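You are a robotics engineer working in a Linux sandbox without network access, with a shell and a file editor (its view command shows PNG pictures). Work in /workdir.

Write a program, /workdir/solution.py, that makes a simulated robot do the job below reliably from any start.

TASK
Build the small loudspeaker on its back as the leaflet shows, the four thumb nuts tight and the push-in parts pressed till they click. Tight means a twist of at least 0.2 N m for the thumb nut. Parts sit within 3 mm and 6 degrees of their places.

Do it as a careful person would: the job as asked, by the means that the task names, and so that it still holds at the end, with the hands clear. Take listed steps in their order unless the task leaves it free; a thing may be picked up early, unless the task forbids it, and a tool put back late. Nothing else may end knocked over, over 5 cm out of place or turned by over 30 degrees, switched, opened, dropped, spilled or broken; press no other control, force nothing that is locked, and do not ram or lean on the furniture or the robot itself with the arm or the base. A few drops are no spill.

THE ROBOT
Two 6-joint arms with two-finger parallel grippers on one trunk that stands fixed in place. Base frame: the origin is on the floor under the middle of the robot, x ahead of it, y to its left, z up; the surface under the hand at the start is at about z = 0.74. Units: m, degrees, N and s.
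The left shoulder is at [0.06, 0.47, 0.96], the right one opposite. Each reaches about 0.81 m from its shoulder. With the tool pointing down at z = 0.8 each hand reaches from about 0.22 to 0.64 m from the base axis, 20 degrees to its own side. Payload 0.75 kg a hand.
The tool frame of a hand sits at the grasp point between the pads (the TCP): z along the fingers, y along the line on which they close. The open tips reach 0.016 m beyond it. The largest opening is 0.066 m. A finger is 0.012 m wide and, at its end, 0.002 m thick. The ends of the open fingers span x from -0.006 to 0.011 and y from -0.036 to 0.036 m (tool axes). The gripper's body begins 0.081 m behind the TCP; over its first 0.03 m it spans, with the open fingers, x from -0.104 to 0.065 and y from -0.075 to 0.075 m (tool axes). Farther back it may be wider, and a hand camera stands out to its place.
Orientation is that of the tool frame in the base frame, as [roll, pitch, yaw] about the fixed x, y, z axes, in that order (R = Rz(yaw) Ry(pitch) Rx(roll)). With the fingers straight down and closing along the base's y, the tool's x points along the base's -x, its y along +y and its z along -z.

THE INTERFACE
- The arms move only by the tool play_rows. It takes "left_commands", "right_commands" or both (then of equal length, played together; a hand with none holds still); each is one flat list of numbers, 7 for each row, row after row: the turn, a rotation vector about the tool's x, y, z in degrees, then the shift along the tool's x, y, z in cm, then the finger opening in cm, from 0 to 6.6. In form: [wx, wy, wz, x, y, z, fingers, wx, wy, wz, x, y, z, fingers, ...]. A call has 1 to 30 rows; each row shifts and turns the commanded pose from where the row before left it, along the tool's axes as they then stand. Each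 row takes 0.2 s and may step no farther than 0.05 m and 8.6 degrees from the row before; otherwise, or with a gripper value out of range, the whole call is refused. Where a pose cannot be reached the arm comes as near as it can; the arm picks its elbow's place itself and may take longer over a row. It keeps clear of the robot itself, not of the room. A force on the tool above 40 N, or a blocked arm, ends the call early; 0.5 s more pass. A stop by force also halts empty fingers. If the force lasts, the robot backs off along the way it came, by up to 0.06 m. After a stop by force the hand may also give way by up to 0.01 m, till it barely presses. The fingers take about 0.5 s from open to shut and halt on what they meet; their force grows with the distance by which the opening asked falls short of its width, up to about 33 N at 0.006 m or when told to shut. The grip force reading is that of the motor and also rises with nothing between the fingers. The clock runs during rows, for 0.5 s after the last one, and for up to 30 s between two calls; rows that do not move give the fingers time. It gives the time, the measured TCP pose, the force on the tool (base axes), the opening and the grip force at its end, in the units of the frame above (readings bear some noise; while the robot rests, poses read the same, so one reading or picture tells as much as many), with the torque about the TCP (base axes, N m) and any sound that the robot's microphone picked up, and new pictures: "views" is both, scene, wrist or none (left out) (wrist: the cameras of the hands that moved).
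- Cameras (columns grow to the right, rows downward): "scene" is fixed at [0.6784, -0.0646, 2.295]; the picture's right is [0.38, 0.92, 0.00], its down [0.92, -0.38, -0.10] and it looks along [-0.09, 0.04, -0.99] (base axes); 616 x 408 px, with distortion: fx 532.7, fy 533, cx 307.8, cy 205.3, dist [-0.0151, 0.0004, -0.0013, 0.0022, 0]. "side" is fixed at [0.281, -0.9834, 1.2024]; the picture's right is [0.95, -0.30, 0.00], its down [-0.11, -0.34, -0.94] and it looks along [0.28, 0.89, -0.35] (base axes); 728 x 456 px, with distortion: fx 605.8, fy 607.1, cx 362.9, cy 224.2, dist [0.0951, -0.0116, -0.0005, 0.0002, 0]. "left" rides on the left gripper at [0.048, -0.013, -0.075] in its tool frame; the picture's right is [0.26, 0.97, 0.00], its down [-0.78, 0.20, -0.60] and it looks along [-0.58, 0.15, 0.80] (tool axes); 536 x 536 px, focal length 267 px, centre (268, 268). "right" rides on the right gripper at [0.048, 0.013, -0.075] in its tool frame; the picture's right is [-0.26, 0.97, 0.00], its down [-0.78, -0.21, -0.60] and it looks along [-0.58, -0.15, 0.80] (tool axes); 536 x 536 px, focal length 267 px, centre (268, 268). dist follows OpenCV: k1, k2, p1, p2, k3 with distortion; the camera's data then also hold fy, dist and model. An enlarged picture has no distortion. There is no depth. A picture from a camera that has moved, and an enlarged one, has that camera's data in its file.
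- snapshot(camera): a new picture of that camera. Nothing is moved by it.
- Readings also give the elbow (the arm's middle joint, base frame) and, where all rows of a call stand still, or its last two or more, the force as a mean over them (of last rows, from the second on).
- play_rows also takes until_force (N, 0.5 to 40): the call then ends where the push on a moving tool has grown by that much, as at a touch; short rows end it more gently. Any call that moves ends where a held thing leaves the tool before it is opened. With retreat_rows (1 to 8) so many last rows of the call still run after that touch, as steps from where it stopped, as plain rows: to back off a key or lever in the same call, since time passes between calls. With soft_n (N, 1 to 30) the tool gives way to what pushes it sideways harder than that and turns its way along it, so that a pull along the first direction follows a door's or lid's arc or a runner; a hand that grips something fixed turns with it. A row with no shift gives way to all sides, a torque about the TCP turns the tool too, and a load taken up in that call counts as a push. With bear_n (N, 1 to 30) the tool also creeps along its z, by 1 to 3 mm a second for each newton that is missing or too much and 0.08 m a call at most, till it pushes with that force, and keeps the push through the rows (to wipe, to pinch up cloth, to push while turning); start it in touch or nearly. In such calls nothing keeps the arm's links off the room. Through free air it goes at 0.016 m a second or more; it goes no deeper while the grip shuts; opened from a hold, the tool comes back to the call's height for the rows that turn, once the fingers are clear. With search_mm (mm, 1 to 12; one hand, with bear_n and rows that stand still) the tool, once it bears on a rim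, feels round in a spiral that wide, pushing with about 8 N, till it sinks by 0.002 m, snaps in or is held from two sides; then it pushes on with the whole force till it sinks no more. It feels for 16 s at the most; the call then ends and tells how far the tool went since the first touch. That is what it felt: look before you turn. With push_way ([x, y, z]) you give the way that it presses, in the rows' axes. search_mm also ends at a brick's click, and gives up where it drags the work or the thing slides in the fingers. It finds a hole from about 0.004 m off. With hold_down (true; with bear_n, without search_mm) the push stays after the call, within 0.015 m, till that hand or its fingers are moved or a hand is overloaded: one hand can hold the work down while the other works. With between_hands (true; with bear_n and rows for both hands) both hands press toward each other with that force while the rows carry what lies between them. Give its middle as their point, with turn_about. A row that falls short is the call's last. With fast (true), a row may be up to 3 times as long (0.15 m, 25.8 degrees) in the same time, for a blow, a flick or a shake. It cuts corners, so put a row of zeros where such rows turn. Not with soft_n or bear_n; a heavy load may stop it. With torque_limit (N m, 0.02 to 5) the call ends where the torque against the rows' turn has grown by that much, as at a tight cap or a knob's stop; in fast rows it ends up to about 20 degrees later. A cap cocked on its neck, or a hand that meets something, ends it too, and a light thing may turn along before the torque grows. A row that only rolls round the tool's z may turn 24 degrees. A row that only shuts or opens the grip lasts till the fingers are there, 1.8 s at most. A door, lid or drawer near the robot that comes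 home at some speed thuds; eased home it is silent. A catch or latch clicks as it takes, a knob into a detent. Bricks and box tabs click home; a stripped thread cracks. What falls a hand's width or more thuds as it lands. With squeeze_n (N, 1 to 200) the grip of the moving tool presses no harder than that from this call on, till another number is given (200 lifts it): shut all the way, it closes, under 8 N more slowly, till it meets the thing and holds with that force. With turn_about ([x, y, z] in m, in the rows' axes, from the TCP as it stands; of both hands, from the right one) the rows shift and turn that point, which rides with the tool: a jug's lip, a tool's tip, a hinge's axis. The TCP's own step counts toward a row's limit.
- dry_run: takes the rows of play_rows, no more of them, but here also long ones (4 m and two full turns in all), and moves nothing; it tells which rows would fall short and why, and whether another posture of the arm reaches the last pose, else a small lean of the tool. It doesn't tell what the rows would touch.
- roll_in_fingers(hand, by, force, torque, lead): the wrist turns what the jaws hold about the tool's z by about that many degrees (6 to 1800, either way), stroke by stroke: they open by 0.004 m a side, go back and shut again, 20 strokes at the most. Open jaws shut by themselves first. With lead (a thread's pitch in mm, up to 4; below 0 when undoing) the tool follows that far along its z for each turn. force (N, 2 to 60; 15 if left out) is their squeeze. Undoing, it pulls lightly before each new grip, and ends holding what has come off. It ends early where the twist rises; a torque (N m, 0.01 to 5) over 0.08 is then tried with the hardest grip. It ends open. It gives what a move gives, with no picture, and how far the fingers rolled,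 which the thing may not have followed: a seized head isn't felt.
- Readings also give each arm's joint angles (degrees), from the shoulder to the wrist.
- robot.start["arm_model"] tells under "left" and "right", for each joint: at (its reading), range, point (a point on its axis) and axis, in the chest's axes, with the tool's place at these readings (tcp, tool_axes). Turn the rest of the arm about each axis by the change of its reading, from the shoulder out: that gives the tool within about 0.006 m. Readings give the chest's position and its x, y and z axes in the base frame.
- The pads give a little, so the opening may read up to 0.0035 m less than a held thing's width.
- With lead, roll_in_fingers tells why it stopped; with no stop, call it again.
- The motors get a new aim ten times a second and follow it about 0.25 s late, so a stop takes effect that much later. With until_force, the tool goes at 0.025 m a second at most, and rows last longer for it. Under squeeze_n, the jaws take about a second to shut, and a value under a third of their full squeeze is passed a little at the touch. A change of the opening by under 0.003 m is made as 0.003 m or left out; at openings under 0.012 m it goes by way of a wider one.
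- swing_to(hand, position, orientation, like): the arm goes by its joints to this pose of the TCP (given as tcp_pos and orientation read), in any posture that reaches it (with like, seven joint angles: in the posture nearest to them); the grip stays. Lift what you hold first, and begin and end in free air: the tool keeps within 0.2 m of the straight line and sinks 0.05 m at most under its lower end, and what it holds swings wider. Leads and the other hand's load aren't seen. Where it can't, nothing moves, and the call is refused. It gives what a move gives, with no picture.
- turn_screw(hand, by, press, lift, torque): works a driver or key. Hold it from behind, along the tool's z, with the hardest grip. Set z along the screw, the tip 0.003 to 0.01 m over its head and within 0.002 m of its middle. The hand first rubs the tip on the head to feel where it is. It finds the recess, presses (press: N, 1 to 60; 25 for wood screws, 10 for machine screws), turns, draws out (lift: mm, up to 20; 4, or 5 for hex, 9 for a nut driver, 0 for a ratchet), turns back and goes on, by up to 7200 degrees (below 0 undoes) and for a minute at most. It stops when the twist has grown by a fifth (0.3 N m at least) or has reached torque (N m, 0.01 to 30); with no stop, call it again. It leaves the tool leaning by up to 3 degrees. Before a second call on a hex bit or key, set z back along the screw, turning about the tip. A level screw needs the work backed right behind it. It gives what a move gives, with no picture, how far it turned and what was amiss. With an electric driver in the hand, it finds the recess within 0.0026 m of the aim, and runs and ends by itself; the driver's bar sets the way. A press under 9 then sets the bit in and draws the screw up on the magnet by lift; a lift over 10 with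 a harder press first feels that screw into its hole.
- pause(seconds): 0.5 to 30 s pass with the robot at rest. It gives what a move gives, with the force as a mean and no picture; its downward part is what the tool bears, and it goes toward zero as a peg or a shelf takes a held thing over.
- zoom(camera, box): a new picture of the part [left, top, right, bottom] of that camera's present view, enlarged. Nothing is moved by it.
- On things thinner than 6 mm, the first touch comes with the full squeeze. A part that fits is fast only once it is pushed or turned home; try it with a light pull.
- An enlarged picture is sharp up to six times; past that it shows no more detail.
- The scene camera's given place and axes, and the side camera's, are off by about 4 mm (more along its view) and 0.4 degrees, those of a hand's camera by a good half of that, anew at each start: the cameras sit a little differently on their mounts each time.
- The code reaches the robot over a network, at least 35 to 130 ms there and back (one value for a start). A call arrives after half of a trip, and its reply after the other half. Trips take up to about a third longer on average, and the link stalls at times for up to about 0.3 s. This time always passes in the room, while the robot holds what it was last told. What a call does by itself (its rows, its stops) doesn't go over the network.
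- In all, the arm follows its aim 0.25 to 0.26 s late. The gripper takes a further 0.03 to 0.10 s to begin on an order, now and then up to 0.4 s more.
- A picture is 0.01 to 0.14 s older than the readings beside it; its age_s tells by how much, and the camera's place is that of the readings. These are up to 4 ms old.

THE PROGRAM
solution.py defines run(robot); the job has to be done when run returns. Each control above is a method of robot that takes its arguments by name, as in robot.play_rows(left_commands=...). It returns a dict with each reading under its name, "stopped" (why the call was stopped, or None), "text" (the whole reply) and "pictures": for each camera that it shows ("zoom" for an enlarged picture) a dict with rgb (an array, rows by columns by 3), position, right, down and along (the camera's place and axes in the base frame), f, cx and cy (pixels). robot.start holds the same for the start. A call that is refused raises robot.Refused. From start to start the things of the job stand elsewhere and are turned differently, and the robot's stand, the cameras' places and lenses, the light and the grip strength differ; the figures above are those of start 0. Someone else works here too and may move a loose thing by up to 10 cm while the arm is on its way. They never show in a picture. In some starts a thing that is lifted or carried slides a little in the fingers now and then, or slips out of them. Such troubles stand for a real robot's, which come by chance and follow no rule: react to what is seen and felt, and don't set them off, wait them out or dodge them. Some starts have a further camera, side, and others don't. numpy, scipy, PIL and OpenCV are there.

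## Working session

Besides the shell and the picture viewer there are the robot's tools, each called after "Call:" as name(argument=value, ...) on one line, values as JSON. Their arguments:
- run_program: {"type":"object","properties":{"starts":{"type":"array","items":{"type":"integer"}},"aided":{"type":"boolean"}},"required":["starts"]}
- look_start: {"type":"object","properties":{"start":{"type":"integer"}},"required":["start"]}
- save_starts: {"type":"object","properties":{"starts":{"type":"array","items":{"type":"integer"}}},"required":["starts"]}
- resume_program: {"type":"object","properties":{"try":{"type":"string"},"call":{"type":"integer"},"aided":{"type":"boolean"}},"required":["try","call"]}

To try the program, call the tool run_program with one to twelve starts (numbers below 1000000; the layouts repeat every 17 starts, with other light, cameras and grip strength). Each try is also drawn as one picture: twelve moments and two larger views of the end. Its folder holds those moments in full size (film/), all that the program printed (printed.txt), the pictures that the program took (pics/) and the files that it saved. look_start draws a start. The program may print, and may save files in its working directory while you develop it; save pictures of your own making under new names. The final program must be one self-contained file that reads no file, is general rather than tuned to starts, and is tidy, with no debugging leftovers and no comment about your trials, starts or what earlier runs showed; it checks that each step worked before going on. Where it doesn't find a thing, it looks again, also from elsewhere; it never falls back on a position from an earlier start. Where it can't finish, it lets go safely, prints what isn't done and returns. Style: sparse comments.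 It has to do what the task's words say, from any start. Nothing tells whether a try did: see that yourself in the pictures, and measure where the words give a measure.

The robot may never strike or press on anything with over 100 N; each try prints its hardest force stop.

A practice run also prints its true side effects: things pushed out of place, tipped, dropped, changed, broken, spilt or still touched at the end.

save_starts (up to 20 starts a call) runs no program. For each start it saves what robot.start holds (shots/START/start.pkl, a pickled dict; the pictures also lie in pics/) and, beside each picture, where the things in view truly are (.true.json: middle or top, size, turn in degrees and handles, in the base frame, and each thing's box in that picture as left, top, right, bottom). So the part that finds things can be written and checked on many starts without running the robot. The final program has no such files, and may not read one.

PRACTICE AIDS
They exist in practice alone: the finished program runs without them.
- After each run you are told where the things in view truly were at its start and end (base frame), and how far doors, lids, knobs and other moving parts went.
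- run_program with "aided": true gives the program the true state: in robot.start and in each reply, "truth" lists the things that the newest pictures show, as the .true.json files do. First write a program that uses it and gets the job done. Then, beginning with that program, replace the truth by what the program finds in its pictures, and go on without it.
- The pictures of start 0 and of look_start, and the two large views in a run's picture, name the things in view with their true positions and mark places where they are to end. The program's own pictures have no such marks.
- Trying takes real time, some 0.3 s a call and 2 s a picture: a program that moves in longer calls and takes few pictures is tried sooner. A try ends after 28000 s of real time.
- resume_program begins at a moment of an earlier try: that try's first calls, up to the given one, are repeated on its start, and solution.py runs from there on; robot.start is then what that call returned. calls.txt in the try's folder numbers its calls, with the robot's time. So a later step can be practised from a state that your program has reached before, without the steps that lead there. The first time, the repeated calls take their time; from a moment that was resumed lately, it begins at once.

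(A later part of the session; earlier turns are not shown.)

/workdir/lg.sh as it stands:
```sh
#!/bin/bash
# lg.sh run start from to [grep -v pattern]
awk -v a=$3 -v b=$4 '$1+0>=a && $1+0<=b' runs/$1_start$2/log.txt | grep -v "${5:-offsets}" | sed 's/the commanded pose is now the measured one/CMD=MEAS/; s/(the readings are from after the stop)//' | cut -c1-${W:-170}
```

```bash
cd /workdir && cat src/d_view.py src/c_parts.py
```

```text
# ---------------------------------------------------------------- seeing

class View:
    """A picture with the pose of its camera (x right, y down, z along)."""

    def __init__(self, picture, camera=None):
        self.rgb = picture["rgb"].astype(np.float32)
        self.f, self.centre = float(picture["f"]), np.array([picture["cx"], picture["cy"]]) - 0.5
        self.size = np.array(self.rgb.shape[1::-1])
        self.camera = camera_pose(picture) if camera is None else camera
        self.arm, self.fingers = None, []
        self.key = picture.get('position'), picture.get('age_s'), picture['cx']  #D

    def project(self, X):
        q = (np.asarray(X) - self.camera[:3, 3]) @ self.camera[:3, :3]
        return q[..., :2] / np.maximum(q[..., 2:], 1e-3) * self.f + self.centre, q[..., 2]

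    def rays(self, uv):
        return np.c_[(uv - self.centre) / self.f, np.ones(len(uv))] @ self.camera[:3, :3].T

    def on_plane(self, uv, z):
        rays = self.rays(np.reshape(uv, (-1, 2)))
        return self.camera[:3, 3] + rays * (z - self.camera[2, 3]) / np.minimum(rays[:, 2:], -1e-3)

    def inside(self, uv, margin=3):
        return ((uv > margin) & (uv < self.size - 1 - margin)).all(-1)

    def render(self, uv, bodies):
        """Depth, expected colour and index of the body (-1: none) seen at these pixels."""
        rays = self.rays(uv)
        depth, colour, owner = np.full(len(uv), np.inf), np.tile(np.float64(WOOD), (len(uv), 1)), np.full(len(uv), -1)
        for k, (shape, T) in enumerate(bodies):
            d, c, n = shape.cast(apply(inv(T), self.camera[:3, 3]), rays @ T[:3, :3])
            hit = d < depth
            depth[hit], owner[hit] = d[hit], k
            colour[hit] = c[hit] * (0.6 + 0.4 * np.clip(n[hit] @ T[2, :3], 0, 1))[:, None]
        return depth, colour, owner

    def edges(self, shape, T, others=(), pitch=4.0):
        """The visible edges of a shape: points in its frame, normals in the picture, expected colour steps."""
        eye = apply(inv(T), self.camera[:3, 3])
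        P, tangent = shape.outline(eye, lambda p: pitch * norm(p - eye) / self.f)
        uv, z = self.project(apply(T, P))
        along = self.project(apply(T, P + 1e-4 * tangent))[0] - uv
        keep = self.inside(uv) & (z > 0.02) & (np.linalg.norm(along, axis=1) * z / self.f > 2e-5)
        P, uv, z, normal = P[keep], uv[keep], z[keep], unit(along[keep])[:, ::-1] * (1, -1)
        probes = np.vstack([uv + k * normal for k in (-0.15, 0.15, -1.2, 1.2)])
        depth, colour, owner = (a.reshape(4, len(P), *a.shape[1:])
                                for a in self.render(probes, [(shape, T), *others, *self.fingers]))
        slack = np.maximum(1.5 * MM, 2.5 * z / self.f)
        close, far = colour[1] - colour[0], colour[3] - colour[2]
        strength = np.linalg.norm(far, axis=1) / np.linalg.norm(colour[2] + colour[3], axis=1) * 2
        keep = ((depth[:2].min(0) > z - slack) & (owner[:2] == 0).any(0) & (strength > 0.15)
                & ((owner[2:] <= 0) | (depth[2:] > z - slack)).all(0) & ((close * far).sum(1) > 0.3 * (far * far).sum(1)))
        # Foam in shadow and bright metal may be darker or lighter than anything but black.
        known = (colour[2:].max(2).min(0) < 60) | all(shape is not SHAPES[kind] for kind in ("block", "nut", "tweeter"))
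        return P[keep], normal[keep], (unit(far) * known[:, None])[keep]

    def response(self, uv, normal, step, reach, blur):
        """How well the picture matches the expected colour steps, along each normal."""
        s = np.arange(-reach - 1.0, reach + 1.1, 0.5)
        image = cv2.GaussianBlur(self.rgb, (0, 0), blur)
        profile = 0
        for side in (-1.2, 0, 1.2):
            at = (uv + side * normal[:, ::-1] * (1, -1))[:, None] + s[:, None] * normal[:, None]
            profile = profile + cv2.remap(image, at.astype(np.float32), None, cv2.INTER_LINEAR,
                                          borderMode=cv2.BORDER_REPLICATE) / 3
        change = profile[:, 4:] - profile[:, :-4]
        size = np.linalg.norm(change, axis=2)
        agree = np.where(step.any(1)[:, None], np.einsum("nsc,nc->ns", change, step) / (size + 1e-6), 0.7)
        mean = unit(profile[:, 4:] + profile[:, :-4])
        hue = np.linalg.norm(change - mean * (change * mean).sum(2, keepdims=True), axis=2)
        return s[2:-2], size * np.clip(agree + 0.1, 0, 1) + hue, np.linalg.norm(profile[:, 2:-2], axis=2)

    def candidates(self, uv, normal, step, reach, blur):
        """For each edge point the few best places along its normal, and how distinct they are (0 to 1)."""
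        s, score, bright = self.response(uv, normal, step, reach, blur)
        a, b, c = score[:, :-2], score[:, 1:-1], score[:, 2:]
        peak = np.where((b >= a) & (b > c), b / (bright[:, 1:-1] * 0.06 + 6) * max(1, blur), 0)
        rows, best = np.arange(len(uv))[:, None], np.argsort(-peak, axis=1)[:, :4]
        fine = 0.25 * (a - c) / np.minimum(a - 2 * b + c, -1e-6)
        peak = peak[rows, best]
        return (s[1:-1] + np.clip(fine, -0.25, 0.25))[rows, best], np.clip(peak - 0.45, 0, None) / (peak + 0.3)

    def jacobian(self, X, origin, normal):
        """Change of the edges' places along their normals with a nudge of the body."""
        q = (X - self.camera[:3, 3]) @ self.camera[:3, :3]
        g = (np.c_[normal, -(normal * q[:, :2]).sum(1) / q[:, 2]] * self.f / q[:, 2:]) @ self.camera[:3, :3].T
        return np.c_[g, np.cross(X - origin, g)]

    def coarse(self, shape, T, others, reach):
        """Slides a shape across the picture, by up to reach pixels, to where its edges match best."""
        P, normal, step = self.edges(shape, T, others)
        if len(P) < 8:
            return T, 0.0
        pick = np.linspace(0, len(P) - 1, min(len(P), 150)).astype(int)
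        (uv, z), normal, step = self.project(apply(T, P[pick])), normal[pick], step[pick]
        grid = float(np.clip(np.ptp(uv, axis=0).max() / 45, 1, 4))
        image = cv2.GaussianBlur(self.rgb, (0, 0), 0.8 * grid)
        scale = (np.linalg.norm(image, axis=2, keepdims=True) * 0.06 + 6) / grid * 4
        gx, gy = (cv2.Sobel(image, -1, dx, 1 - dx) / scale for dx in (1, 0))
        s = np.arange(-(reach // grid), reach // grid + 1) * grid
        shifts = np.stack(np.meshgrid(s, s), -1).reshape(-1, 2)
        shifts = shifts[np.linalg.norm(shifts, axis=1) <= reach]
        at = (uv[None] + shifts[:, None]).astype(np.float32)
        known = step.any(1)
        step = np.where(known[:, None], step, (0.8, 0.5, 0.2))
        ax, ay = ((cv2.remap(g, at, None, cv2.INTER_LINEAR) * step).sum(2) for g in (gx, gy))
        across = ax * normal[:, 0] + ay * normal[:, 1]
        across = np.where(known, across, np.abs(across))
        score = (np.clip(across, 0, None) ** 3 / (np.hypot(ax, ay) ** 3 + 0.8 * np.hypot(ax, ay) ** 2 + 0.05)).mean(1)
        k = np.argmax(score * (1 - 0.15 * (shifts ** 2).sum(1) / reach ** 2))
        return shifted(T, self.camera[:3, :2] @ shifts[k] * np.median(z) / self.f), float(score[k])

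    def fit(self, shape, prior, cov, others=(), start=None, reach=8):
        """Fits a shape's edges to the picture, given a prior pose and its covariance."""
        T = prior if start is None else start
        firm = np.linalg.inv(cov)
        for reach in [r for r in (16, 8, 4) if r <= reach] + [2.5, 2]:
            P, normal, step = self.edges(shape, T, others)
            if len(P) < 8:
                return Fit(prior, np.zeros((6, 6)), 0.0, 0)
            seen = self.project(apply(T, P))[0]
            places, distinct = self.candidates(seen, normal, step, int(reach + 1), max(0.7, reach / 8))
            for width in np.geomspace(reach * 0.7, max(reach * 0.25, 0.7), 5):
                X = apply(T, P)
                miss = places - ((self.project(X)[0] - seen) * normal).sum(1)[:, None]
                vote = distinct / (1 + (miss / width) ** 2) ** 2
                rows, k = np.arange(len(P)), vote.argmax(1)
                miss, J = miss[rows, k], self.jacobian(X, T[:3, 3], normal)
                weight = vote[rows, k] / (width ** 2 + len(P) / 150)
                info = (J.T * weight) @ J
                T = nudged(T, np.linalg.solve(info + firm, J.T @ (weight * miss) - firm @ offset(T, prior)))
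        good = np.clip(2.5 * distinct, 0, 1) * (np.abs(places - (places[rows, k] - miss)[:, None]) < 1.2)
        return Fit(T, info, float(good.max(1).mean()), len(P))

    def find(self, shape, prior, cov, others=(), least=0.6):
        """Like fit, but searches as widely as the covariance asks."""
        reach = 3 * np.sqrt(np.linalg.eigvalsh(cov[:3, :3])[-1]) * self.f / norm(prior[:3, 3] - self.camera[:3, 3])
        fit = self.fit(shape, prior, cov, others) if reach < 12 else Fit(prior, None, 0.0, 0)
        if fit.quality < max(least, 0.8):
            twist, size = min(np.sqrt(cov[5, 5]), 15 * DEG), np.abs(shape.boxes)[:, :6].max() if shape.boxes else 0.03
            steps = int(twist * max(size, 0.06) / 0.0035 + 0.6) if shape.boxes or prior[2, 2] < 0.9 else 0
            starts = [self.coarse(shape, nudged(prior, np.r_[0, 0, 0, 0, 0, a]), others, np.clip(reach, 15, 90))
                      for a in np.linspace(-2 * twist, 2 * twist, 2 * steps + 1) * (steps > 0)]
            for start, _ in sorted(starts, key=lambda s: -s[1])[:2]:
                fit = max(fit, self.fit(shape, prior, cov, others, start), key=lambda f: f.quality)
        log_fit(self, shape, prior, fit, others)  #D
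        return fit


class Fit:
    def __init__(self, T, info, quality, count):
        self.pose, self.info, self.quality, self.count = T, info, quality, count


def camera_pose(picture):
    axes = np.array([picture["right"], picture["down"], picture["along"]], float).T
    return pose(picture["position"], Rotation.from_matrix(axes).as_matrix())


WOOD, PLY, WALNUT, SLATE = (185, 140, 85), (175, 132, 80), (85, 58, 48), (72, 70, 75)
STEEL, BRASS, SHADED, COPPER, RED = (215, 210, 200), (205, 145, 25), (90, 62, 20), (150, 70, 25), (185, 52, 38)
GREEN, YELLOW, WHITE, FOAM = (55, 110, 62), (220, 170, 45), (225, 208, 185), (165, 150, 132)
BLACK, DARK, CONE, ALLOY, MIRROR = (55, 51, 49), (22, 20, 17), (138, 143, 124), (190, 182, 170), (170, 135, 88)
CORNERS = list(itertools.product((-1, 1), repeat=2))
STUDS = [(114 * i, 64 * j) for i, j in CORNERS]
RIM, FACE = 72, 84


def cabinet_shape():
    s = Shape().box((0, 0), (237, 137), (0, 10.3), PLY)
    for k in (-1, 1):
        s.box((0, 74.2 * k), (260, 11.6), (0, RIM), WALNUT).box((124.2 * k, 0), (11.6, 136.8), (0, RIM), WALNUT)
        s.box((28.5 * k - 50, 0), (3.5, 98.5), (10.3, 15.8), PLY)
    for k in (-1, 0, 1):
        s.box((-50, 47.5 * k), (53.5, 3.5), (10.3, 15.8), PLY)
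    for i, j in CORNERS:
        s.box((111.4 * i, 61.4 * j), (14, 14), (10.3, 71.6), PLY)
        s.lathe((114 * i, 64 * j), (2.4, 71.6, STEEL), (2.4, 90, STEEL), (0, 91, None))
        s.lathe((72 + 28 * i, 19.3 * j), (4.5, 10.3, WHITE), (4.5, 17, WHITE), (0, 17, None))
        if j < 0:
            s.lathe((72 + 28 * i, -19.3), (2.2, 17, WHITE), (2.2, 24.4, WHITE), (0, 24.4, None))
    return s


SHAPES = {
    "cabinet": cabinet_shape(),
    "baffle": Shape()
    .box((0, 0), (260, 160), (0, 12), SLATE,
         [(x, y, 3.6) for x, y in STUDS] + [(-50, 0, 45.1), (58, 0, 18.7), (30, 50, 13.5), (30, -50, 13.5)])
    .lathe((108, 0), (4.8, 12, STEEL), (4.8, 14.2, STEEL), (2.4, 14.2, STEEL), (2.4, 24, STEEL), (0, 24, None)),
    "board": Shape()
    .box((0, 0), (72, 55), (0, 2.5), GREEN, [(28, -19, 3), (-28, -19, 3)])
    .box((27, 9), (7.9, 24), (2.5, 9.4), WHITE)
    .lathe((-27, 12), (5.4, 2.5, YELLOW), (5.4, 14.3, YELLOW), (0, 14.3, None))
    .lathe((0, 0), (16, 2.5, BLACK), (16, 4.7, BLACK), (14.7, 4.7, COPPER), (14.7, 23, BLACK), (16, 23, BLACK),
           (16, 25, BLACK), (0, 25, None)),
    "block": Shape().box((0, 0), (49.4, 40.4), (0, 23.7), FOAM),
    "nut": Shape().lathe((0, 0), (9, 0, SHADED), (9, 4.5, SHADED), (13.05, 4.5, BRASS), (12.8, 14, BRASS),
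                         (3.25, 14, BLACK), (3.25, 0, None)),
    "woofer": Shape().lathe((0, 0), (30, 0, BLACK), (30, 14, BLACK), (44, 44.5, BLACK), (54, 44.5, BLACK),
                            (54, 48.5, BLACK), (41, 48.5, DARK), (34.1, 46.3, CONE), (10.8, 40, COPPER),
                            (10.8, 61, COPPER), (7, 68, COPPER), (0, 71, None)),
    "tweeter": Shape().lathe((0, 0), (18.2, 0, MIRROR), (18.2, 30, ALLOY), (24.7, 30, ALLOY), (24.7, 30.5, ALLOY),
                             (22.5, 32, ALLOY), (10.6, 27, BLACK), (0, 28.7, None)),
    "vent": Shape().lathe((0, 0), (10, 0, RED), (11.9, 0, RED), (13.1, 1.8, RED), (13.1, 42.3, RED), (17, 42.3, RED),
                          (17, 51.4, RED), (13.9, 51.4, (90, 20, 12)), (10, 0, None)),
    "knob": Shape().lathe((0, 0), (8.6, 0, (95, 78, 60)), (7.9, 10.9, WHITE), (7.6, 19, WHITE), (0, 19, None)),
}



def fingers_shape(gap, whole=True):
    s = Shape()
    for k in (-1, 1):
        tip, middle, knee, root = ((z, xs, k * (gap / 2 / MM + np.array(ys))) for z, xs, ys in FINGER)
        s.wedge(tip, middle)
        if whole:
            s.wedge(middle, knee).wedge(knee, root)
    return s


FINGER = [(15.2, (-1, 8.6), (0, 2.3)), (-20, (-13.6, 15.8), (3.4, 17.3)), (-44, (-22, 24), (5.3, 29)),
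          (-81, (-25, 29), (7, 33))]
CLOUDS = {kind: np.vstack([shape.outline(EZ, lambda _: 0.015)[0], np.reshape(shape.lines, (-1, 3))])
          for kind, shape in SHAPES.items()}
BODY = np.array([p for xs, ys, zs in [((-25, 0, 30), range(-75, 76, 15), (-81,)),
                                      ((45, 65), (-25, -8, 8, 25), (-66, -85, -105)),
                                      ((-45, -65, -88, -110), (-24, 0, 24), (-100, -125))]
                 for p in itertools.product(xs, ys, zs)]) * MM
FINGER_CLOUD = fingers_shape(0).outline(EZ, lambda _: 0.009)[0]


def hand_cloud(gap):
    return np.vstack([BODY, FINGER_CLOUD + np.sign(FINGER_CLOUD[:, 1:2] + 1e-9) * EY * gap / 2])


class Grip:
    """Where the pads meet a part (mm) and the heading along which they close (None: any; AXIAL: along z).

    A grip with a penalty serves only to move the part nearer, not to fit it.
    """

    def __init__(self, point, heading, width, squeeze=200, penalty=0.0, spare=20, lean=50, skew=0):
        self.point, self.heading, self.width = np.array(point) * MM, heading, width * MM
        self.opening, self.squeeze, self.penalty = min(width + spare, 66) * MM, squeeze, penalty
        self.lean, self.skews = lean * DEG, {0, -skew * DEG, skew * DEG}


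AXIAL = "axial"
PAD, TIP = np.array([3, 0, 8.5]) * MM, np.array([3, 0, 15.2]) * MM
GRIPS = {
    "cabinet": [*(Grip((x, 74.2 * k, 56), 90, 11.6, spare=26, lean=30) for x in (-70, 0, 70) for k in (-1, 1)),
                *(Grip((124.2 * k, 0, 56), 0, 11.6, spare=26, lean=30) for k in (-1, 1))],
    "board": [*(Grip((0, 0, 16), heading, 29.4) for heading in (90, 70, 110)), Grip((0, 0, 24), None, 32, 25, 0.7)],
    "block": [Grip((0, 0, 17), 0, 49.4, 20), Grip((0, 0, 15), 90, 40.4, 20, 0.1, spare=26, skew=18)],
    "baffle": [Grip((17.2, 0, 7), 0, 44.2, spare=16, lean=21),
               *(Grip((3.3, 33.3 * k, 7), 32 * k, 35.8, 200, 1, spare=12, lean=21) for k in (-1, 1)),
               *(Grip((-50, 62.5 * k, 7), 90, 35, 200, 2) for k in (-1, 1)),
               *(Grip((30, 71.7 * k, 7), 90, 16.5, 200, 2.2, spare=12, lean=29) for k in (-1, 1)),
               Grip((103.4, 0, 7), 0, 53.3, 200, 2.4, lean=36), Grip((-112.5, 0, 7), 0, 35, 200, 2.6)],
    "nut": [Grip((0, 0, 10), None, 26, 25)],
    "woofer": [Grip((0, 0, 53), None, 21.6)],
    "tweeter": [Grip((0, 0, 30), None, 50)],
    "vent": [Grip((0, 0, 51), None, 34)],
    "knob": [Grip((0, 0, 14), None, 16.2)],
}
GRIPS_LYING = {
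    "vent": [Grip((0, 0, 47), None, 34), Grip((0, 0, 27), None, 26.2, 25, 1.5, skew=22),
             Grip((0, 0, 25.7), AXIAL, 51.4, 25, 2)],
    "nut": [Grip((0, 0, 10.5), None, 25, skew=15), Grip((0, 0, 7), AXIAL, 14, 25, 1, skew=15)],
    "knob": [Grip((0, 0, 10), None, 16.2, skew=22), Grip((0, 0, 9.5), AXIAL, 19, 25, 1, skew=18)],
}
# In the leaflet's order: where each part's foot goes, in the cabinet's frame (mm).
SEATS = [("board", (72, 0, 17)), ("block", (-50, -23.75, 10.3)), ("block", (-50, 23.75, 10.3)),
         ("baffle", (0, 0, RIM)), *(("nut", (*STUDS[k], FACE)) for k in (0, 3, 1, 2)),
         ("tweeter", (58, 0, FACE - 21.5)), ("woofer", (-50, 0, FACE - 44.5)),
         ("vent", (30, -50, FACE - 42.3)), ("vent", (30, 50, FACE - 42.3)), ("knob", (108, 0, FACE + 2.2))]
# Height of each part's foot when it first meets the work (mm).
FIRST_TOUCH = {"board": 24.4, "block": 15.8, "baffle": 91, "nut": 91, "tweeter": FACE, "woofer": FACE - 36,
               "vent": FACE, "knob": RIM + 24}
WEIGHT = {"baffle": 3.7, "woofer": 7.0}
PUSH_IN = ("tweeter", "woofer", "vent", "knob")
# Height of the face that the fingertips may press on, and their opening for it (mm).
PRESS = {"tweeter": (31.5, 42), "woofer": (70, 0), "vent": (51.4, 28.5), "knob": (19, 0)}
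# Degrees by which a part is turned to and fro to find its seat.
TWIST = {"board": 4, "block": 4, "baffle": 1.5}
# The wrist's range for a stroke on a nut, and how far a nut surely runs free (degrees).
STROKE, FREE_RUN = 157, 1800


class Part:
    def __init__(self, kind, T):
        self.kind, self.pose, self.shape, self.cloud = kind, T, SHAPES[kind], CLOUDS[kind]
        self.seat, self.fitted, self.visited = None, False, []

    @property
    def place(self):
        return self.pose[:3, 3]

    @property
    def upright(self):
        return self.pose[2, 2] > 0.9

    @property
    def round(self):
        return not self.shape.boxes

    def begun(self, seat):
        """Whether it lies in this seat, or is a nut on its stud or a push-in part in its hole."""
        if self.seat is None:
            return False
        miss, rim = self.miss(self.seat, pose(seat)), FIRST_TOUCH[self.kind] * MM - seat[2]
        height = rim + 0.002 if self.kind == "nut" else rim - 0.002 if self.round else 0.002
        return norm(miss[:2]) < 0.003 and miss[2] < height and norm(miss[3:5]) < (11 if self.round else 2.8) * DEG

    def miss(self, T, place):
        """How far a pose is off a place, at the part's top, which is seen best."""
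        top = pose(EZ * GRIPS[self.kind][0].point[2])
        return offset(T @ top, place @ top)
```

```bash
cd /workdir && cat crop.py && W=190 ./lg.sh 030 74 545 575 && ls runs/030_start74 | head -50
```

```text
"""crop.py rundir cols size call[:raw] ...: crops round the fitted non-anchor part, raw beside overlay"""
exec(open('/workdir/dev.py').read())
log_fit=lambda *a:None
def getfit(d,c,k=0):
    F=[f for f in pickle.load(open(d+'/fits.pkl','rb')) if f['call']==c][k]
    fn=[f for f in glob.glob(d+'/pics/*.json') if 'true' not in f and (lambda j:np.allclose(j['position'],F['key'][0]) and j['age_s']==F['key'][1] and j['cx']==F['key'][2])(json.load(open(f)))][-1][:-4]+'png'
    v=View(loadpic(fn),F['camera'])
    if F['gap'] is not None: v.fingers=[(fingers_shape(F['gap']),F['tool'])]
    return v,F
if __name__=='__main__':
    d=sys.argv[1]; ims=[]; size=int(sys.argv[3])
    for a in sys.argv[4:]:
        c,k=(a+':0').split(':')[:2]; v,F=getfit(d,int(c),int(k)); sh=SHAPES[F['kind']]
        uv=np.clip(v.project(apply(F["pose"],CLOUDS[F["kind"]]))[0],0,v.size); c0=(uv.min(0)+uv.max(0))/2; w=min(np.ptp(uv,axis=0).max()*.7,268); s=size/2/w
        im=cv2.warpAffine((255*(v.rgb[:,:,::-1]/255)**.7).astype(np.uint8),np.array([[s,0,size/2-s*c0[0]],[0,s,size/2-s*c0[1]]]),(size,size),flags=cv2.INTER_CUBIC); ims.append(im.copy())
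        P,nn,st=v.edges(sh,F['pose'],[(SHAPES[k],T) for k,T in F['others']]); u=v.project(apply(F['pose'],P))[0]; pl,di=v.candidates(u,nn,st,3,.7); ok=((np.abs(pl)<1.2)*di).max(1)>.2
        for p,o in zip((u-c0)*s+size/2,ok): cv2.circle(im,tuple(int(x) for x in p*16),20,(0,255,0) if o else (255,0,255),-1,cv2.LINE_AA,4)
        ims.append(im)
    sheet(ims,int(sys.argv[2]))
545 call l 958.4 [557.  453.7 890.2] 53.5 [-20.9, -3.4, -0.1] 0.12 51.9
546 call l 960.7 [558.  455.7 803.6] 53.5 [3.1, 1.9, 2.9] -0.1 46.1
546 descend miss [-0.6 0.9 0.2] [0.1 -0.2 0.2] lead [-0.2 -0.  -0.7 -0.2  0.4 -0.2]
547 fit 228 vent q 0.98 n 126 [-2.1 2.3 -0.8] [-0.2 0.1 0.2]
548 call l 962.9 [553.3 457.6 752.1] 53.5 [-12.8, -1.0, 3.7] -0.12 44.1
548 descend miss [-2.6 0.1 -3.3] [-0.0 0.9 -0.2] lead [-0.2 -0.5 -0.5 -0.4 -0.1 -0.1]
549 call l 965.0 [554.9 457.1 755. ] 53.5 [-17.0, -1.2, 5.1] -0.09 44.0
549 descend miss [-1.1 -0.4 -0.4] [0.1 0.1 0.1] lead [-0.1 -0.3 -0.8 -0.4  0.1 -0.1]
550 call l 966.5 [556.3 456.3 754.5] 32.4 [-14.6, -2.8, 3.6] 0.03 44.0
550 GRIP vent gap 32.4 width 34.0
551 call l 967.6 [559.4 456.9 787.6] 32.4 [17.9, 2.6, -5.2] 0.07 44.9
551 rise [2.8 0.7 0.1] [0.0 -0.7 -0.4]
552 fit 229 vent q 0.82 n 229 [0.7 -1.1 1.3] [0.7 -0.7 1.6]
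552 hold vent [40.  -1.  36.8] [-0.753  0.024 -0.657]
553 call l 969.1 [559.  458.  831.5] 32.4 [-1.8, -0.7, -5.3] 0.08 46.8
553 rise [0.0 0.8 -1.2] [0.1 0.1 -0.4]
554 call l 971.8 [534.1 409.4 850.1] 32.4 [-13.8, 5.7, 1.4] -0.11 129.0
555 fit 230 vent q 0.97 n 235 [1.2 -1.1 -0.5] [1.4 -1.3 -0.0]
555 hold vent [40.  -0.9 37. ] [-0.75   0.022 -0.661]
556 call l 973.8 [539.3 404.7 809.8] 32.4 [-3.7, 2.1, 3.2] 0.07 132.3
556 descend miss [1.4 -2.5 1.5] [-0.5 -0.2 0.2] lead [-0.1 -0.4 -0.2  0.  -0.2 -0.2]
557 call l 975.4 [538.5 404.8 796. ] 32.4 [0.2, -1.2, 7.2] 0.2 133.5
558 call l 976.3 [537.9 405.1 792.6] 53.5 [-0.6, 0.1, 3.8] 0.06 133.9
559 call l 977.5 [540.3 403.6 823.7] 53.5 [14.2, -7.0, -6.0] -0.18 132.4
559 rise [2.5 -1.6 2.4] [-0.5 -0.9 -0.0]
559 INSTALL vent left [0.531 0.412 0.74 ]
560 call l 978.5 [540.  403.7 823.9] 53.5 [13.3, -6.1, -5.7] -0.15 132.4
561 call l 979.5 [542.  402.8 842.5] 53.5 [12.2, -4.5, -6.3] -0.13 131.6
561 rise [2.1 -1.0 1.3] [-0.5 -0.9 -0.0]
562 call l 981.0 [531.  412.8 843.9] 53.5 [14.7, -2.7, -1.8] 0.03 89.6
563 call l 983.0 [537.  413.  838.6] 53.5 [3.9, 0.3, 2.7] 0.0 89.3
563 descend miss [1.4 0.6 -0.1] [0.2 -0.1 0.0] lead [-0.1 -0.5  0.  -0.2 -0.2 -0.1]
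564 fit 231 vent q 0.85 n 140 [-0.9 1.0 0.1] [0.3 -0.0 0.0]
565 call l 985.0 [535.4 413.5 799.8] 53.5 [3.4, 0.2, 4.3] -0.08 89.4
565 descend miss [0.8 0.8 0.9] [0.0 -0.1 0.0] lead [-0.1 -0.5  0.2 -0.2 -0.3 -0.1]
566 call l 986.0 [535.3 413.1 799.4] 30.5 [7.9, -0.4, 10.9] -0.03 89.5
566 GRIP vent gap 30.5 width 34.0
567 call l 987.1 [535.4 412.7 830.9] 30.5 [-0.2, 0.1, -6.4] -0.07 89.6
567 rise [-0.0 -0.8 -1.5] [-0.0 0.0 0.0]
568 fit 232 vent q 0.78 n 165 [-0.2 -0.9 -0.1] [0.3 0.0 0.0]
568 hold vent [ 4.5  0.2 60.1] [ 0.003 -0.004 -1.   ]
569 call l 990.9 [324.3  11.8 907.2] 30.5 [2.3, -3.7, -1.6] 0.08 -127.5
570 fit 233 vent q 0.69 n 167 [1.7 0.1 0.0] [0.3 -0.5 -0.0]
570 fit 234 vent q 0.7 n 164 [1.8 0.1 0.1] [0.3 -0.6 -0.0]
570 hold vent [ 5.3 -0.2 59.9] [-0.01   0.003 -1.   ]
570 fit 235 baffle q 0.82 n 269 [-0.6 0.2 0.1] [0.0 -0.0 0.1]
570 MISS vent [-3.1 6.0 19.2] [2.6 0.7 0.4]
570 TRUTH vent [0.329, 0.018, 0.874] 11.0 3 [0.848, 0.901]
571 call l 993.5 [324.3   8.9 882.5] 30.5 [4.2, -8.1, 1.8] -0.05 -128.3
571 descend miss [-0.3 0.7 -5.7] [0.5 0.2 -0.1] lead [-0.1 -1.  -0.  -0.3 -0.1 -0.1]
572 fit 236 vent q 0.68 n 164 [1.5 -0.2 0.3] [-0.0 -0.3 0.0]
572 fit 237 vent q 0.69 n 158 [5.5 -0.8 2.1] [-0.9 -3.8 -0.3]
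572 hold vent [ 5.2  0.1 59.7] [-0.006 -0.003 -1.   ]
572 fit 238 baffle q 0.49 n 272 [-0.5 0.0 0.0] [0.0 -0.0 0.1]
572 fit 239 baffle q 0.48 n 271 [-0.6 -0.0 -0.0] [0.0 0.0 0.2]
572 fit 240 baffle q 0.49 n 272 [-0.5 0.0 0.0] [0.0 -0.0 0.1]
572 fit 241 baffle q 0.49 n 271 [-0.6 -0.1 -0.1] [0.0 0.0 0.2]
572 fit 242 baffle q 0.48 n 271 [-0.6 -0.0 -0.0] [0.0 0.0 0.2]
572 TROUBLE the cabinet is not where it was ['               ~~~~~~~~~~^^^^^^^^', '  File "solution.py", line 1644, in enter', '    self.align(arm, S)', '    ~~~~~~~~~~^^^^^^^^', '  File "so
573 call l 998.0 [322.4  11.7 918.6] 30.5 [-0.3, 0.7, -6.3] -0.01 -128.3
573 rise [-0.2 3.0 2.8] [-0.3 -0.2 0.0]
574 call l 1001.8 [530.1 414.6 846.9] 30.5 [15.3, -2.9, -2.6] 0.04 89.2
575 fit 243 vent q 0.71 n 165 [-0.3 -0.8 -0.2] [0.3 0.1 -0.0]
575 fit 244 vent q 0.72 n 165 [-0.2 -0.8 -0.2] [0.3 0.0 -0.0]
575 hold vent [ 4.4  0.3 60.2] [ 0.004 -0.005 -1.   ]
calls.txt
ck_103.pkl
ck_129.pkl
ck_161.pkl
ck_203.pkl
ck_279.pkl
ck_328.pkl
ck_396.pkl
ck_42.pkl
ck_440.pkl
ck_467.pkl
ck_496.pkl
ck_542.pkl
ck_72.pkl
ck_721.pkl
film
film.png
fits.pkl
log.txt
pics
printed.txt
solution.py
survey_12.png
survey_215.png
survey_42.png
survey_591.png
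survey_622.png
survey_653.png
survey_682.png
survey_711.png
```

```bash
cd /workdir && cat src/z_debug.py && cat src/g_plan.py
```

```text
import pickle, time, base64, traceback
np.set_printoptions(precision=3, suppress=True, linewidth=200)
FITS, CALLS = [], [0]
LOG = []
def log(*a):
    LOG.append(' '.join(str(np.round(x, 3) if isinstance(x, (float, np.ndarray)) else x) for x in (CALLS[0], *a)))
def flush():
    open('log.txt', 'w').write('\n'.join(LOG) + '\n'); pickle.dump(FITS, open('fits.pkl', 'wb'))
def register():
    import sys, types
    m = sys.modules['sol'] = types.ModuleType('sol')
    for k, v in list(globals().items()):
        if isinstance(v, type) and v.__module__ == __name__: v.__module__ = 'sol'; setattr(m, k, v)
def resume(robot):
    register()
    if not RESUME: return None
    job = pickle.loads(base64.b64decode(RESUME[1])); CALLS[0] = RESUME[0]; attach(job, robot); return job
def log_fit(view, shape, prior, fit, others):
    name = lambda s: ([k for k, v in SHAPES.items() if v is s] + ['fingers'])[0]
    d = offset(fit.pose, prior)
    log('fit', len(FITS), name(shape), 'q', round(fit.quality, 2), 'n', fit.count, *mmdeg(d))
    FITS.append(dict(call=CALLS[0], key=view.key, camera=view.camera, kind=name(shape), prior=prior, pose=fit.pose, quality=fit.quality,
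                     gap=view.arm.gap if view.arm else None, tool=view.arm.pose if view.arm else None, others=[(name(s), T) for s, T in others]))
KIND = {'speaker cabinet': 'cabinet', 'damping block': 'block', 'speaker baffle': 'baffle', 'crossover board': 'board', 'thumb nut': 'nut', 'woofer': 'woofer', 'tweeter': 'tweeter', 'bass vent': 'vent', 'level knob': 'knob'}
def truepose(t):
    k = KIND[t['name']]; c = np.array(t['centre'])
    if t['tilt'] > 45:
        R = turn(EZ * (t['yaw'] + 180) * DEG) @ turn(EY * t['tilt'] * DEG); return pose(c - R[:, 2] * t['size'][2] / 2, R)
    return flat_pose(c[0], c[1], c[2] - t['size'][2] / 2 if k == 'baffle' else t['foot_top_z'][0], t['yaw'] * DEG)
class Counted:
    def __init__(s, robot): s.robot, s.start, s.Refused, s.truth = robot, robot.start, robot.Refused, robot.start.get('truth')
    def __getattr__(s, n):
        def f(**kw):
            CALLS[0] += 1
            r = getattr(s.robot, n)(**kw)
            if r.get('truth'): s.truth = r['truth']
            return r
        return f
def checkpoint(job, tag):
    robot = job.robot
    for o in (job, *job.arms): o.robot = None
    for p in job.bench.parts: p.shape = None
    pickle.dump(job, open(f'ck_{CALLS[0]}.pkl', 'wb'))
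    attach(job, robot)
    log('CHECKPOINT', tag); flush()
def attach(job, robot):
    for o in (job, *job.arms): o.robot = robot
    for p in job.bench.parts: p.shape = SHAPES[p.kind]
def truth_of(job, kind, near=None):
    L = [t for t in job.robot.truth or [] if KIND.get(t['name']) == kind]
    if near is not None: L = sorted(L, key=lambda t: norm(t['centre'] - near))[:1]
    for t in L: log('TRUTH', kind, t['centre'], t['yaw'], t['tilt'], t['foot_top_z'])
def mmdeg(d): return [' '.join('%.1f' % x for x in v).join('[]') for v in (d[:3] * 1000, d[3:] / DEG)]
def log_call(arm, r):
    extra = [l for l in r['text'].splitlines() if not l.startswith(('left_', 'right_', 'chest', 'time_s')) or len(l) > 90]
    extra = [l for l in extra if 'joints allow' not in l and l.strip()]
    log('call', arm.side[0], r['time_s'], (arm.reading[:3, 3] * 1000).round(1), round(arm.gap * 1000, 1), r[arm.side + '_ft_force'], r[arm.side + '_ft_torque'][2], r[arm.side + '_joint angles'][-1], *extra)

def run(robot):
    robot = Counted(robot); t0 = time.process_time()
    job = resume(robot) or Job(robot)
    try:
        try:
            if job.cabinet is None: job.prepare()
            elif job.done == 0: job.persist(job.move_cabinet)
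            job.assemble()
        except Trouble as trouble: print(f"Not done ({trouble}): " + ", ".join(kind for kind, _ in SEATS[job.done:]))
        checkpoint(job, 'end')
        job.leave()
    except Exception: log(traceback.format_exc()); print(traceback.format_exc()[-300:])
    print('troubles', sum('TROUBLE' in l for l in LOG), 'cpu', round(time.process_time() - t0))
    flush()


# ---------------------------------------------------------------- planning

STAND = (0.19, 0.83)
ROOM = np.array([[0.21, -0.52], [0.68, 0.56]])
CELL = 0.004
TILTS = np.radians([0, -10, 10, -20, 20, -28, 28, -35, 35, -41, 41, -47, 47])
REGRASP = 1.6
GYRATION = 0.085  # the mean lever of the table's friction on the cabinet


class Grasp:
    """An arm, a grip, and the tool's pose in the part's frame before and after the fingers shut."""

    def __init__(self, arm, grip, taking, tool, tilt, cost):
        self.arm, self.grip, self.taking, self.tool, self.tilt, self.cost = arm, grip, taking, tool, tilt, cost


def cheapest(options, surcharge, tries=400, slack=0.0):
    """Of (cost, option) pairs the best, or one within slack of it, with a surcharge that is slow to work out."""
    best = (np.inf, None)
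    for cost, option in sorted(options, key=lambda o: o[0])[:tries]:
        if cost + slack >= best[0]:
            break
        best = min(best, (cost + surcharge(option), option), key=lambda o: o[0])
    return best


def outline_of(points):
    return cv2.convexHull(np.float32(points[:, :2]))[:, 0]


def glide(start, goal, share):
    """The cabinet's pose on its way over the table, clear of the robot's stand."""
    step = offset(goal, start) * share
    T = nudged(start, step * (1, 1, 0, 0, 0, 1))
    return shifted(T, EX * max(0, STAND[0] + 0.02 - apply(T, CLOUDS["cabinet"])[:, 0].min()))


class Bench:
    """What lies where, and how the hands can get at it."""

    def __init__(self, arms):
        self.arms, self.parts, self.reserved = arms, [], None
        self.clutter, self.unseen = np.zeros((0, 2)), None

    def of_kind(self, kind):
        return [p for p in self.parts if p.kind == kind]

    def loose(self, kind=None):
        return [p for p in self.parts if not p.fitted and p.kind != "cabinet" and kind in (None, p.kind)]

    def missing(self, kind):
        return STOCK[kind][0] - len(self.of_kind(kind))

    def others(self, view, *skip):
        """The bodies that may hide the first of these parts."""
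        box = view.project(apply(skip[0].pose, skip[0].cloud))[0]
        seen = [(p, view.project(apply(p.pose, p.cloud))[0]) for p in self.parts if p not in skip]
        return [(p.shape, p.pose) for p, uv in seen if (uv.min(0) < box.max(0)).all() and (uv.max(0) > box.min(0)).all()]

    def clearance(self, X, skip):
        room = [0.06, np.maximum(X[:, 0] - STAND[0], X[:, 2] - STAND[1]).min()]
        for part in self.parts:
            near = X[np.linalg.norm(X - part.place, axis=1) < np.linalg.norm(part.cloud, axis=1).max() + 0.06]
            if part not in skip and len(near):
                room.append(part.shape.distance(apply(inv(part.pose), near)))
        return min(room)

    def crowding(self, T, opening, skip):
        X = apply(T, hand_cloud(opening))
        room = min(self.clearance(X, skip), X[:len(BODY), 2].min() - TABLE - 0.006)
        return np.inf if room < 0.002 else (max(0, 0.016 - room) / 0.01) ** 2 + max(0, X[:, 1].max() - 0.61) * 30

    def grasps(self, part, arms):
        """All grasps within the arms' range, with a cost that leaves out how crowded they are."""
        found, up = [], part.pose[:3, 2] if part.upright else EZ
        across = unit(np.cross(EZ, part.pose[:3, 2]))
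        for grip in GRIPS[part.kind] if part.upright else GRIPS_LYING.get(part.kind, ()):
            if part.upright:
                headings = range(0, 180, 15) if grip.heading is None else [grip.heading]
                lines = [part.pose[:3, :3] @ level(a * DEG) for a in headings]
            else:
                lines = [np.cross(across, EZ) if grip.heading == AXIAL else across]
            point = apply(part.pose, grip.point)
            for line, sign, tilt in itertools.product(lines, (-1, 1), TILTS[np.abs(TILTS) <= grip.lean]):
                y, z = sign * line, turn(line * tilt) @ -up
                R = np.c_[np.cross(y, z), y, z]
                T = pose(point - R @ PAD, R)
                T = shifted(T, EZ * max(0, TABLE + 0.002 - apply(T, FINGER_CLOUD)[:, 2].min()))
                for arm, twist in itertools.product(arms, grip.skews):
                    taking = inv(part.pose) @ pose(point, turn(EZ * twist)) @ shifted(T, -point)
                    cost = arm.strain(part.pose @ taking, WEIGHT.get(part.kind, 0)) + abs(tilt) + grip.penalty + 3 * abs(twist)
                    if cost < np.inf:
                        found.append(Grasp(arm, grip, taking, inv(part.pose) @ T, tilt, cost))
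        return found

    def grasp_crowding(self, part, grasp):
        return self.crowding(part.pose @ grasp.taking, grasp.grip.opening, [part])

    def varied_grasps(self, part):
        """The best few grasps for each arm and tilt."""
        every, chosen = sorted(self.grasps(part, self.arms), key=lambda g: g.cost), []
        for arm, tilt in itertools.product(self.arms, set(np.abs(TILTS))):
            alike = [g for g in every if g.arm is arm and abs(g.tilt) == tilt][:24]
            for grasp in alike:
                grasp.cost += self.grasp_crowding(part, grasp)
            chosen += sorted((g for g in alike if g.cost < np.inf), key=lambda g: g.cost)[:4]
        return chosen

    def seat_for(self, part, grasp, work, seat):
        """The cost of seating a part with this grasp, and its pose in the cabinet's frame."""
        def options():
            yaws = np.arange(0, 360, 15) if part.round else (0, 180) if part.kind == "block" else (0,)
            if part.kind == "nut":
                yaws = [grasp.arm.joints(work @ pose(seat) @ grasp.tool)[5] / DEG + STROKE - 5]
            for yaw in yaws:
                S = pose(seat, turn(EZ * yaw * DEG))
                T = work @ S @ grasp.tool
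                outward = (S @ grasp.tool)[:2, 0] @ seat[:2] / 0.1
                high = shifted(T, EZ * (FIRST_TOUCH[part.kind] * MM - seat[2] + 0.008))
                yield grasp.arm.strain(high) + 0.4 * (1.3 - outward), S

        skip = [part, *self.of_kind("baffle")]
        return cheapest(options(), lambda S: min(2, 0.3 * self.crowding(work @ S @ grasp.tool, grasp.grip.opening, skip)))

    def direct(self, part, work, seat):
        """A grasp with which an arm can both take the part and seat it, or None."""
        if not part.upright:
            return None
        options = [(g.cost, g) for g in self.grasps(part, self.fitters(part.kind, work, seat)) if g.grip.penalty == g.tilt == 0]
        return cheapest(options, lambda g: self.grasp_crowding(part, g) + self.seat_for(part, g, work, seat)[0])[1]

    def fitters(self, kind, work, seat):
        reach = {arm: arm.radius(apply(work, seat + GRIPS[kind][0].point)) for arm in self.arms}
        return [arm for arm in self.arms if reach[arm] < max(0.578, min(reach.values()) + 1e-6)]

    def free_room(self, skip):
        """Gives a function that tells how far points on the table are from the nearest thing."""
        def cells(p):
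            return np.round((p[..., :2] - ROOM[0] + 0.1) / CELL).astype(np.int32)

        free = np.ones(cells(ROOM[1] + 0.1)[::-1], np.uint8)
        for part in self.parts:
            if part is not skip:
                corners = cells(outline_of(apply(part.pose, part.cloud)))
                cv2.fillConvexPoly(free, corners, 0)
                cv2.polylines(free, [corners], True, 0, 9 if part.kind == "cabinet" else 1)
        at = cells(self.clutter)
        at = at[((at >= 0) & (at < free.shape[::-1])).all(1)]
        free[at[:, 1], at[:, 0]] = 0
        if self.unseen is not None and skip.kind != "baffle":
            cv2.fillConvexPoly(free, cells(self.unseen), 0)
        if self.reserved is not None:
            cv2.fillConvexPoly(free, cells(self.reserved), 0)
            cv2.polylines(free, [cells(self.reserved)], True, 0, 9)
        distance = cv2.distanceTransform(free, cv2.DIST_L2, 5) * CELL

        def room(p):
            at = np.clip(cells(p), 0, np.array(free.shape[::-1]) - 1)
            inside = ((p[..., :2] > ROOM[0]) & (p[..., :2] < ROOM[1])).all(-1)
            return distance[at[..., 1], at[..., 0]] * inside

        return room

    def work_left(self, p, axis, fitters):
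        """How much more handling a part needs that rests at p with its axis pointing this way."""
        def fetch(r):
            near = (np.clip(r - 0.51, 0, None) / 0.07) ** 2 + (np.clip(0.33 - r, 0, None) / 0.05) ** 2
            return np.where(r < 0.565, near, REGRASP * (1 + (r > 0.67)) + 6 * (r - 0.5))

        if axis[2] > 0.9:
            return np.min([fetch(arm.radius(p)) for arm in fitters], axis=0)
        return REGRASP + np.min([fetch(arm.radius(p + 0.17 * axis)) + 0.5 * REGRASP * (arm not in fitters)
                                 + (unit((arm.shoulder - p)[..., :2]) @ axis[:2]) ** 2 for arm in self.arms], axis=0)

    def relay(self, part, fitters):
        """A grasp and a resting pose on the table from which the part is easier to fit; None if there is none."""
        grasps, room = self.varied_grasps(part), self.free_room(part)
        spots = np.array([(x, y, 0) for x in np.arange(0.23, 0.66, 0.015) for y in np.arange(-0.5, 0.55, 0.015)])
        stood = pose(EZ * TABLE, turn_onto(part.pose[:3, 2], EZ) @ part.pose[:3, :3])
        options, now = [], self.work_left(part.place, part.pose[:3, 2], fitters)
        for rest, yaw in itertools.product([stood] + [shifted(part.pose, -part.place * (1, 1, 0))] * (not part.upright),
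                                           np.radians(np.arange(0, 360, 20))):
            rest = flat_pose(0, 0, 0, yaw) @ rest
            rim = outline_of(apply(rest, part.cloud))
            rim = np.vstack([rim * k + np.roll(rim, 1, axis=0) * (1 - k) for k in np.arange(0, 1, 0.06)])
            footprint = np.unique(np.round(np.vstack([rim * k for k in (1, 0.7, 0.4, 0.1)]) / CELL), axis=0) * CELL
            gap = room(spots[:, None, :2] + footprint).min(1)
            left = self.work_left(spots, rest[:3, 2], fitters)
            tried = sum(np.linalg.norm((spots - p)[:, :2], axis=1) < 0.04 for p in part.visited)
            cost = (np.where(gap > 0.012, (np.clip(0.045 - gap, 0, None) / 0.03) ** 2, np.inf) + left
                    + 5 * (left > max(now - 1, 0.8)) + tried + np.linalg.norm((spots - part.place)[:, :2], axis=1))
            for grasp in grasps:
                T = rest @ grasp.tool
                wrist = spots + T[:3, 3] - WRIST * T[:3, 2] - grasp.arm.shoulder
                far = np.linalg.norm(wrist, axis=1)
                total = cost + np.where((far < 0.594) & (far > 0.3), (np.clip(far - 0.56, 0, None) / 0.05) ** 2, np.inf)
                if T[2, 2] < -0.55:
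                    for k in np.argsort(total)[:24:3]:
                        options.append((total[k] + grasp.cost, (grasp, shifted(rest, spots[k]))))

        def next_grasp(rest):
            moved = Part(part.kind, rest)
            if moved.upright:
                last = self.work_left(moved.place, EZ, fitters) < REGRASP
                useful = [g for g in self.grasps(moved, fitters if last else self.arms) if g.grip.penalty == last * g.tilt == 0]
            else:
                useful = [g for g in self.grasps(moved, self.arms) if g.tool[2, 2] < -0.55]
            crowding = cheapest([(g.cost, g) for g in useful],
                                lambda g: self.crowding(rest @ g.taking, g.grip.opening, [part]), 12)[0]
            return min(3, 0.3 * crowding)

        def surcharge(option):
            grasp, rest = option
            cost = grasp.arm.strain(rest @ grasp.tool, WEIGHT.get(part.kind, 0))
            if cost < np.inf:
                cost += self.crowding(rest @ grasp.tool, grasp.grip.opening, [part])
            if cost < np.inf:
                key = rest.round(3).tobytes()
                onward[key] = onward[key] if key in onward else next_grasp(rest)
                cost += onward[key]
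            return cost

        onward = {}
        return cheapest(options, surcharge, 1500, 0.35)[1]

    def site(self, cabinet, inertia):
        """Where the cabinet should stand so that the hands reach all its seats from straight above."""
        def reach_cost(arm, p):
            r = arm.radius(p)
            return np.inf if r > 0.572 else (max(0, r - 0.53) / 0.05) ** 2

        owners = {kind: [min(self.arms, key=lambda arm: arm.radius(p.place)) for p in self.loose(kind)] for kind in GRIPS}

        def fitting_cost(T):
            total = 0
            for kind, seat in SEATS:
                handover = 5 * REGRASP if kind == "baffle" else REGRASP
                point = apply(T, np.array(seat) * MM + GRIPS[kind][0].point)
                total += min(reach_cost(arm, point) + handover * np.mean([o is not arm for o in owners[kind]] or [0])
                             for arm in self.arms)
            return total

        options = [(fitting_cost(cabinet.pose) - inertia + 30 * max(0, cabinet.place[0] - STAND[0] - 0.11), cabinet.pose)]
        for yaw, y in itertools.product(np.radians([90, 270]), np.arange(-0.2, 0.2, 0.01)):
            T = flat_pose(0, y, TABLE, yaw)
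            T = shifted(T, EX * (STAND[0] + 0.025 - apply(T, cabinet.cloud)[:, 0].min()))
            options.append((fitting_cost(T) + 1.5 * abs(offset(T, cabinet.pose)[5]), T))

        def surcharge(T):
            return sum(10 if p.kind == "baffle" else 0.7 * REGRASP for p in self.in_the_way(self.swept(cabinet, T)))

        return cheapest(options, surcharge)[1]

    def swept(self, cabinet, goal):
        return outline_of(np.vstack([apply(glide(cabinet.pose, goal, k), cabinet.cloud) for k in np.linspace(0, 1, 7)]))

    def in_the_way(self, area):
        def near(part):
            rim = outline_of(apply(part.pose, part.cloud))
            return max(cv2.pointPolygonTest(area, p.tolist(), True) for p in rim) > -0.012

        return [part for part in self.loose() if near(part)]

    def haul(self, cabinet, goal):
        """The grasp on a wall that takes the cabinet farthest toward its site, and the poses on that way."""
        way = [glide(cabinet.pose, goal, k) for k in np.linspace(0, 1, 11)]
        (dx, dy, *_, angle), options = offset(goal, cabinet.pose), []
        for grasp in self.grasps(cabinet, self.arms):
            strains = list(itertools.takewhile(np.isfinite, (grasp.arm.strain(T @ grasp.tool) for T in way)))
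            x, y, _ = way[5][:3, :3] @ grasp.grip.point
            wrench = abs(GYRATION ** 2 * angle - x * dy + y * dx) / norm([dx, dy, GYRATION * angle])
            if len(strains) > 1:
                cost = grasp.cost + 1.5 * max(strains) + 0.6 * (len(way) - len(strains)) + 6 * wrench
                options.append((cost, (grasp, way[:len(strains)])))
        return cheapest(options, lambda o: max(self.crowding(T @ o[0].tool, 0.03, [cabinet]) for T in o[1][::2]))[1]
```

```bash
cd /workdir && python3 crop.py runs/030_start74 4 480 570:2 572:2 572:0 568:0
```

```text
(no output)
```

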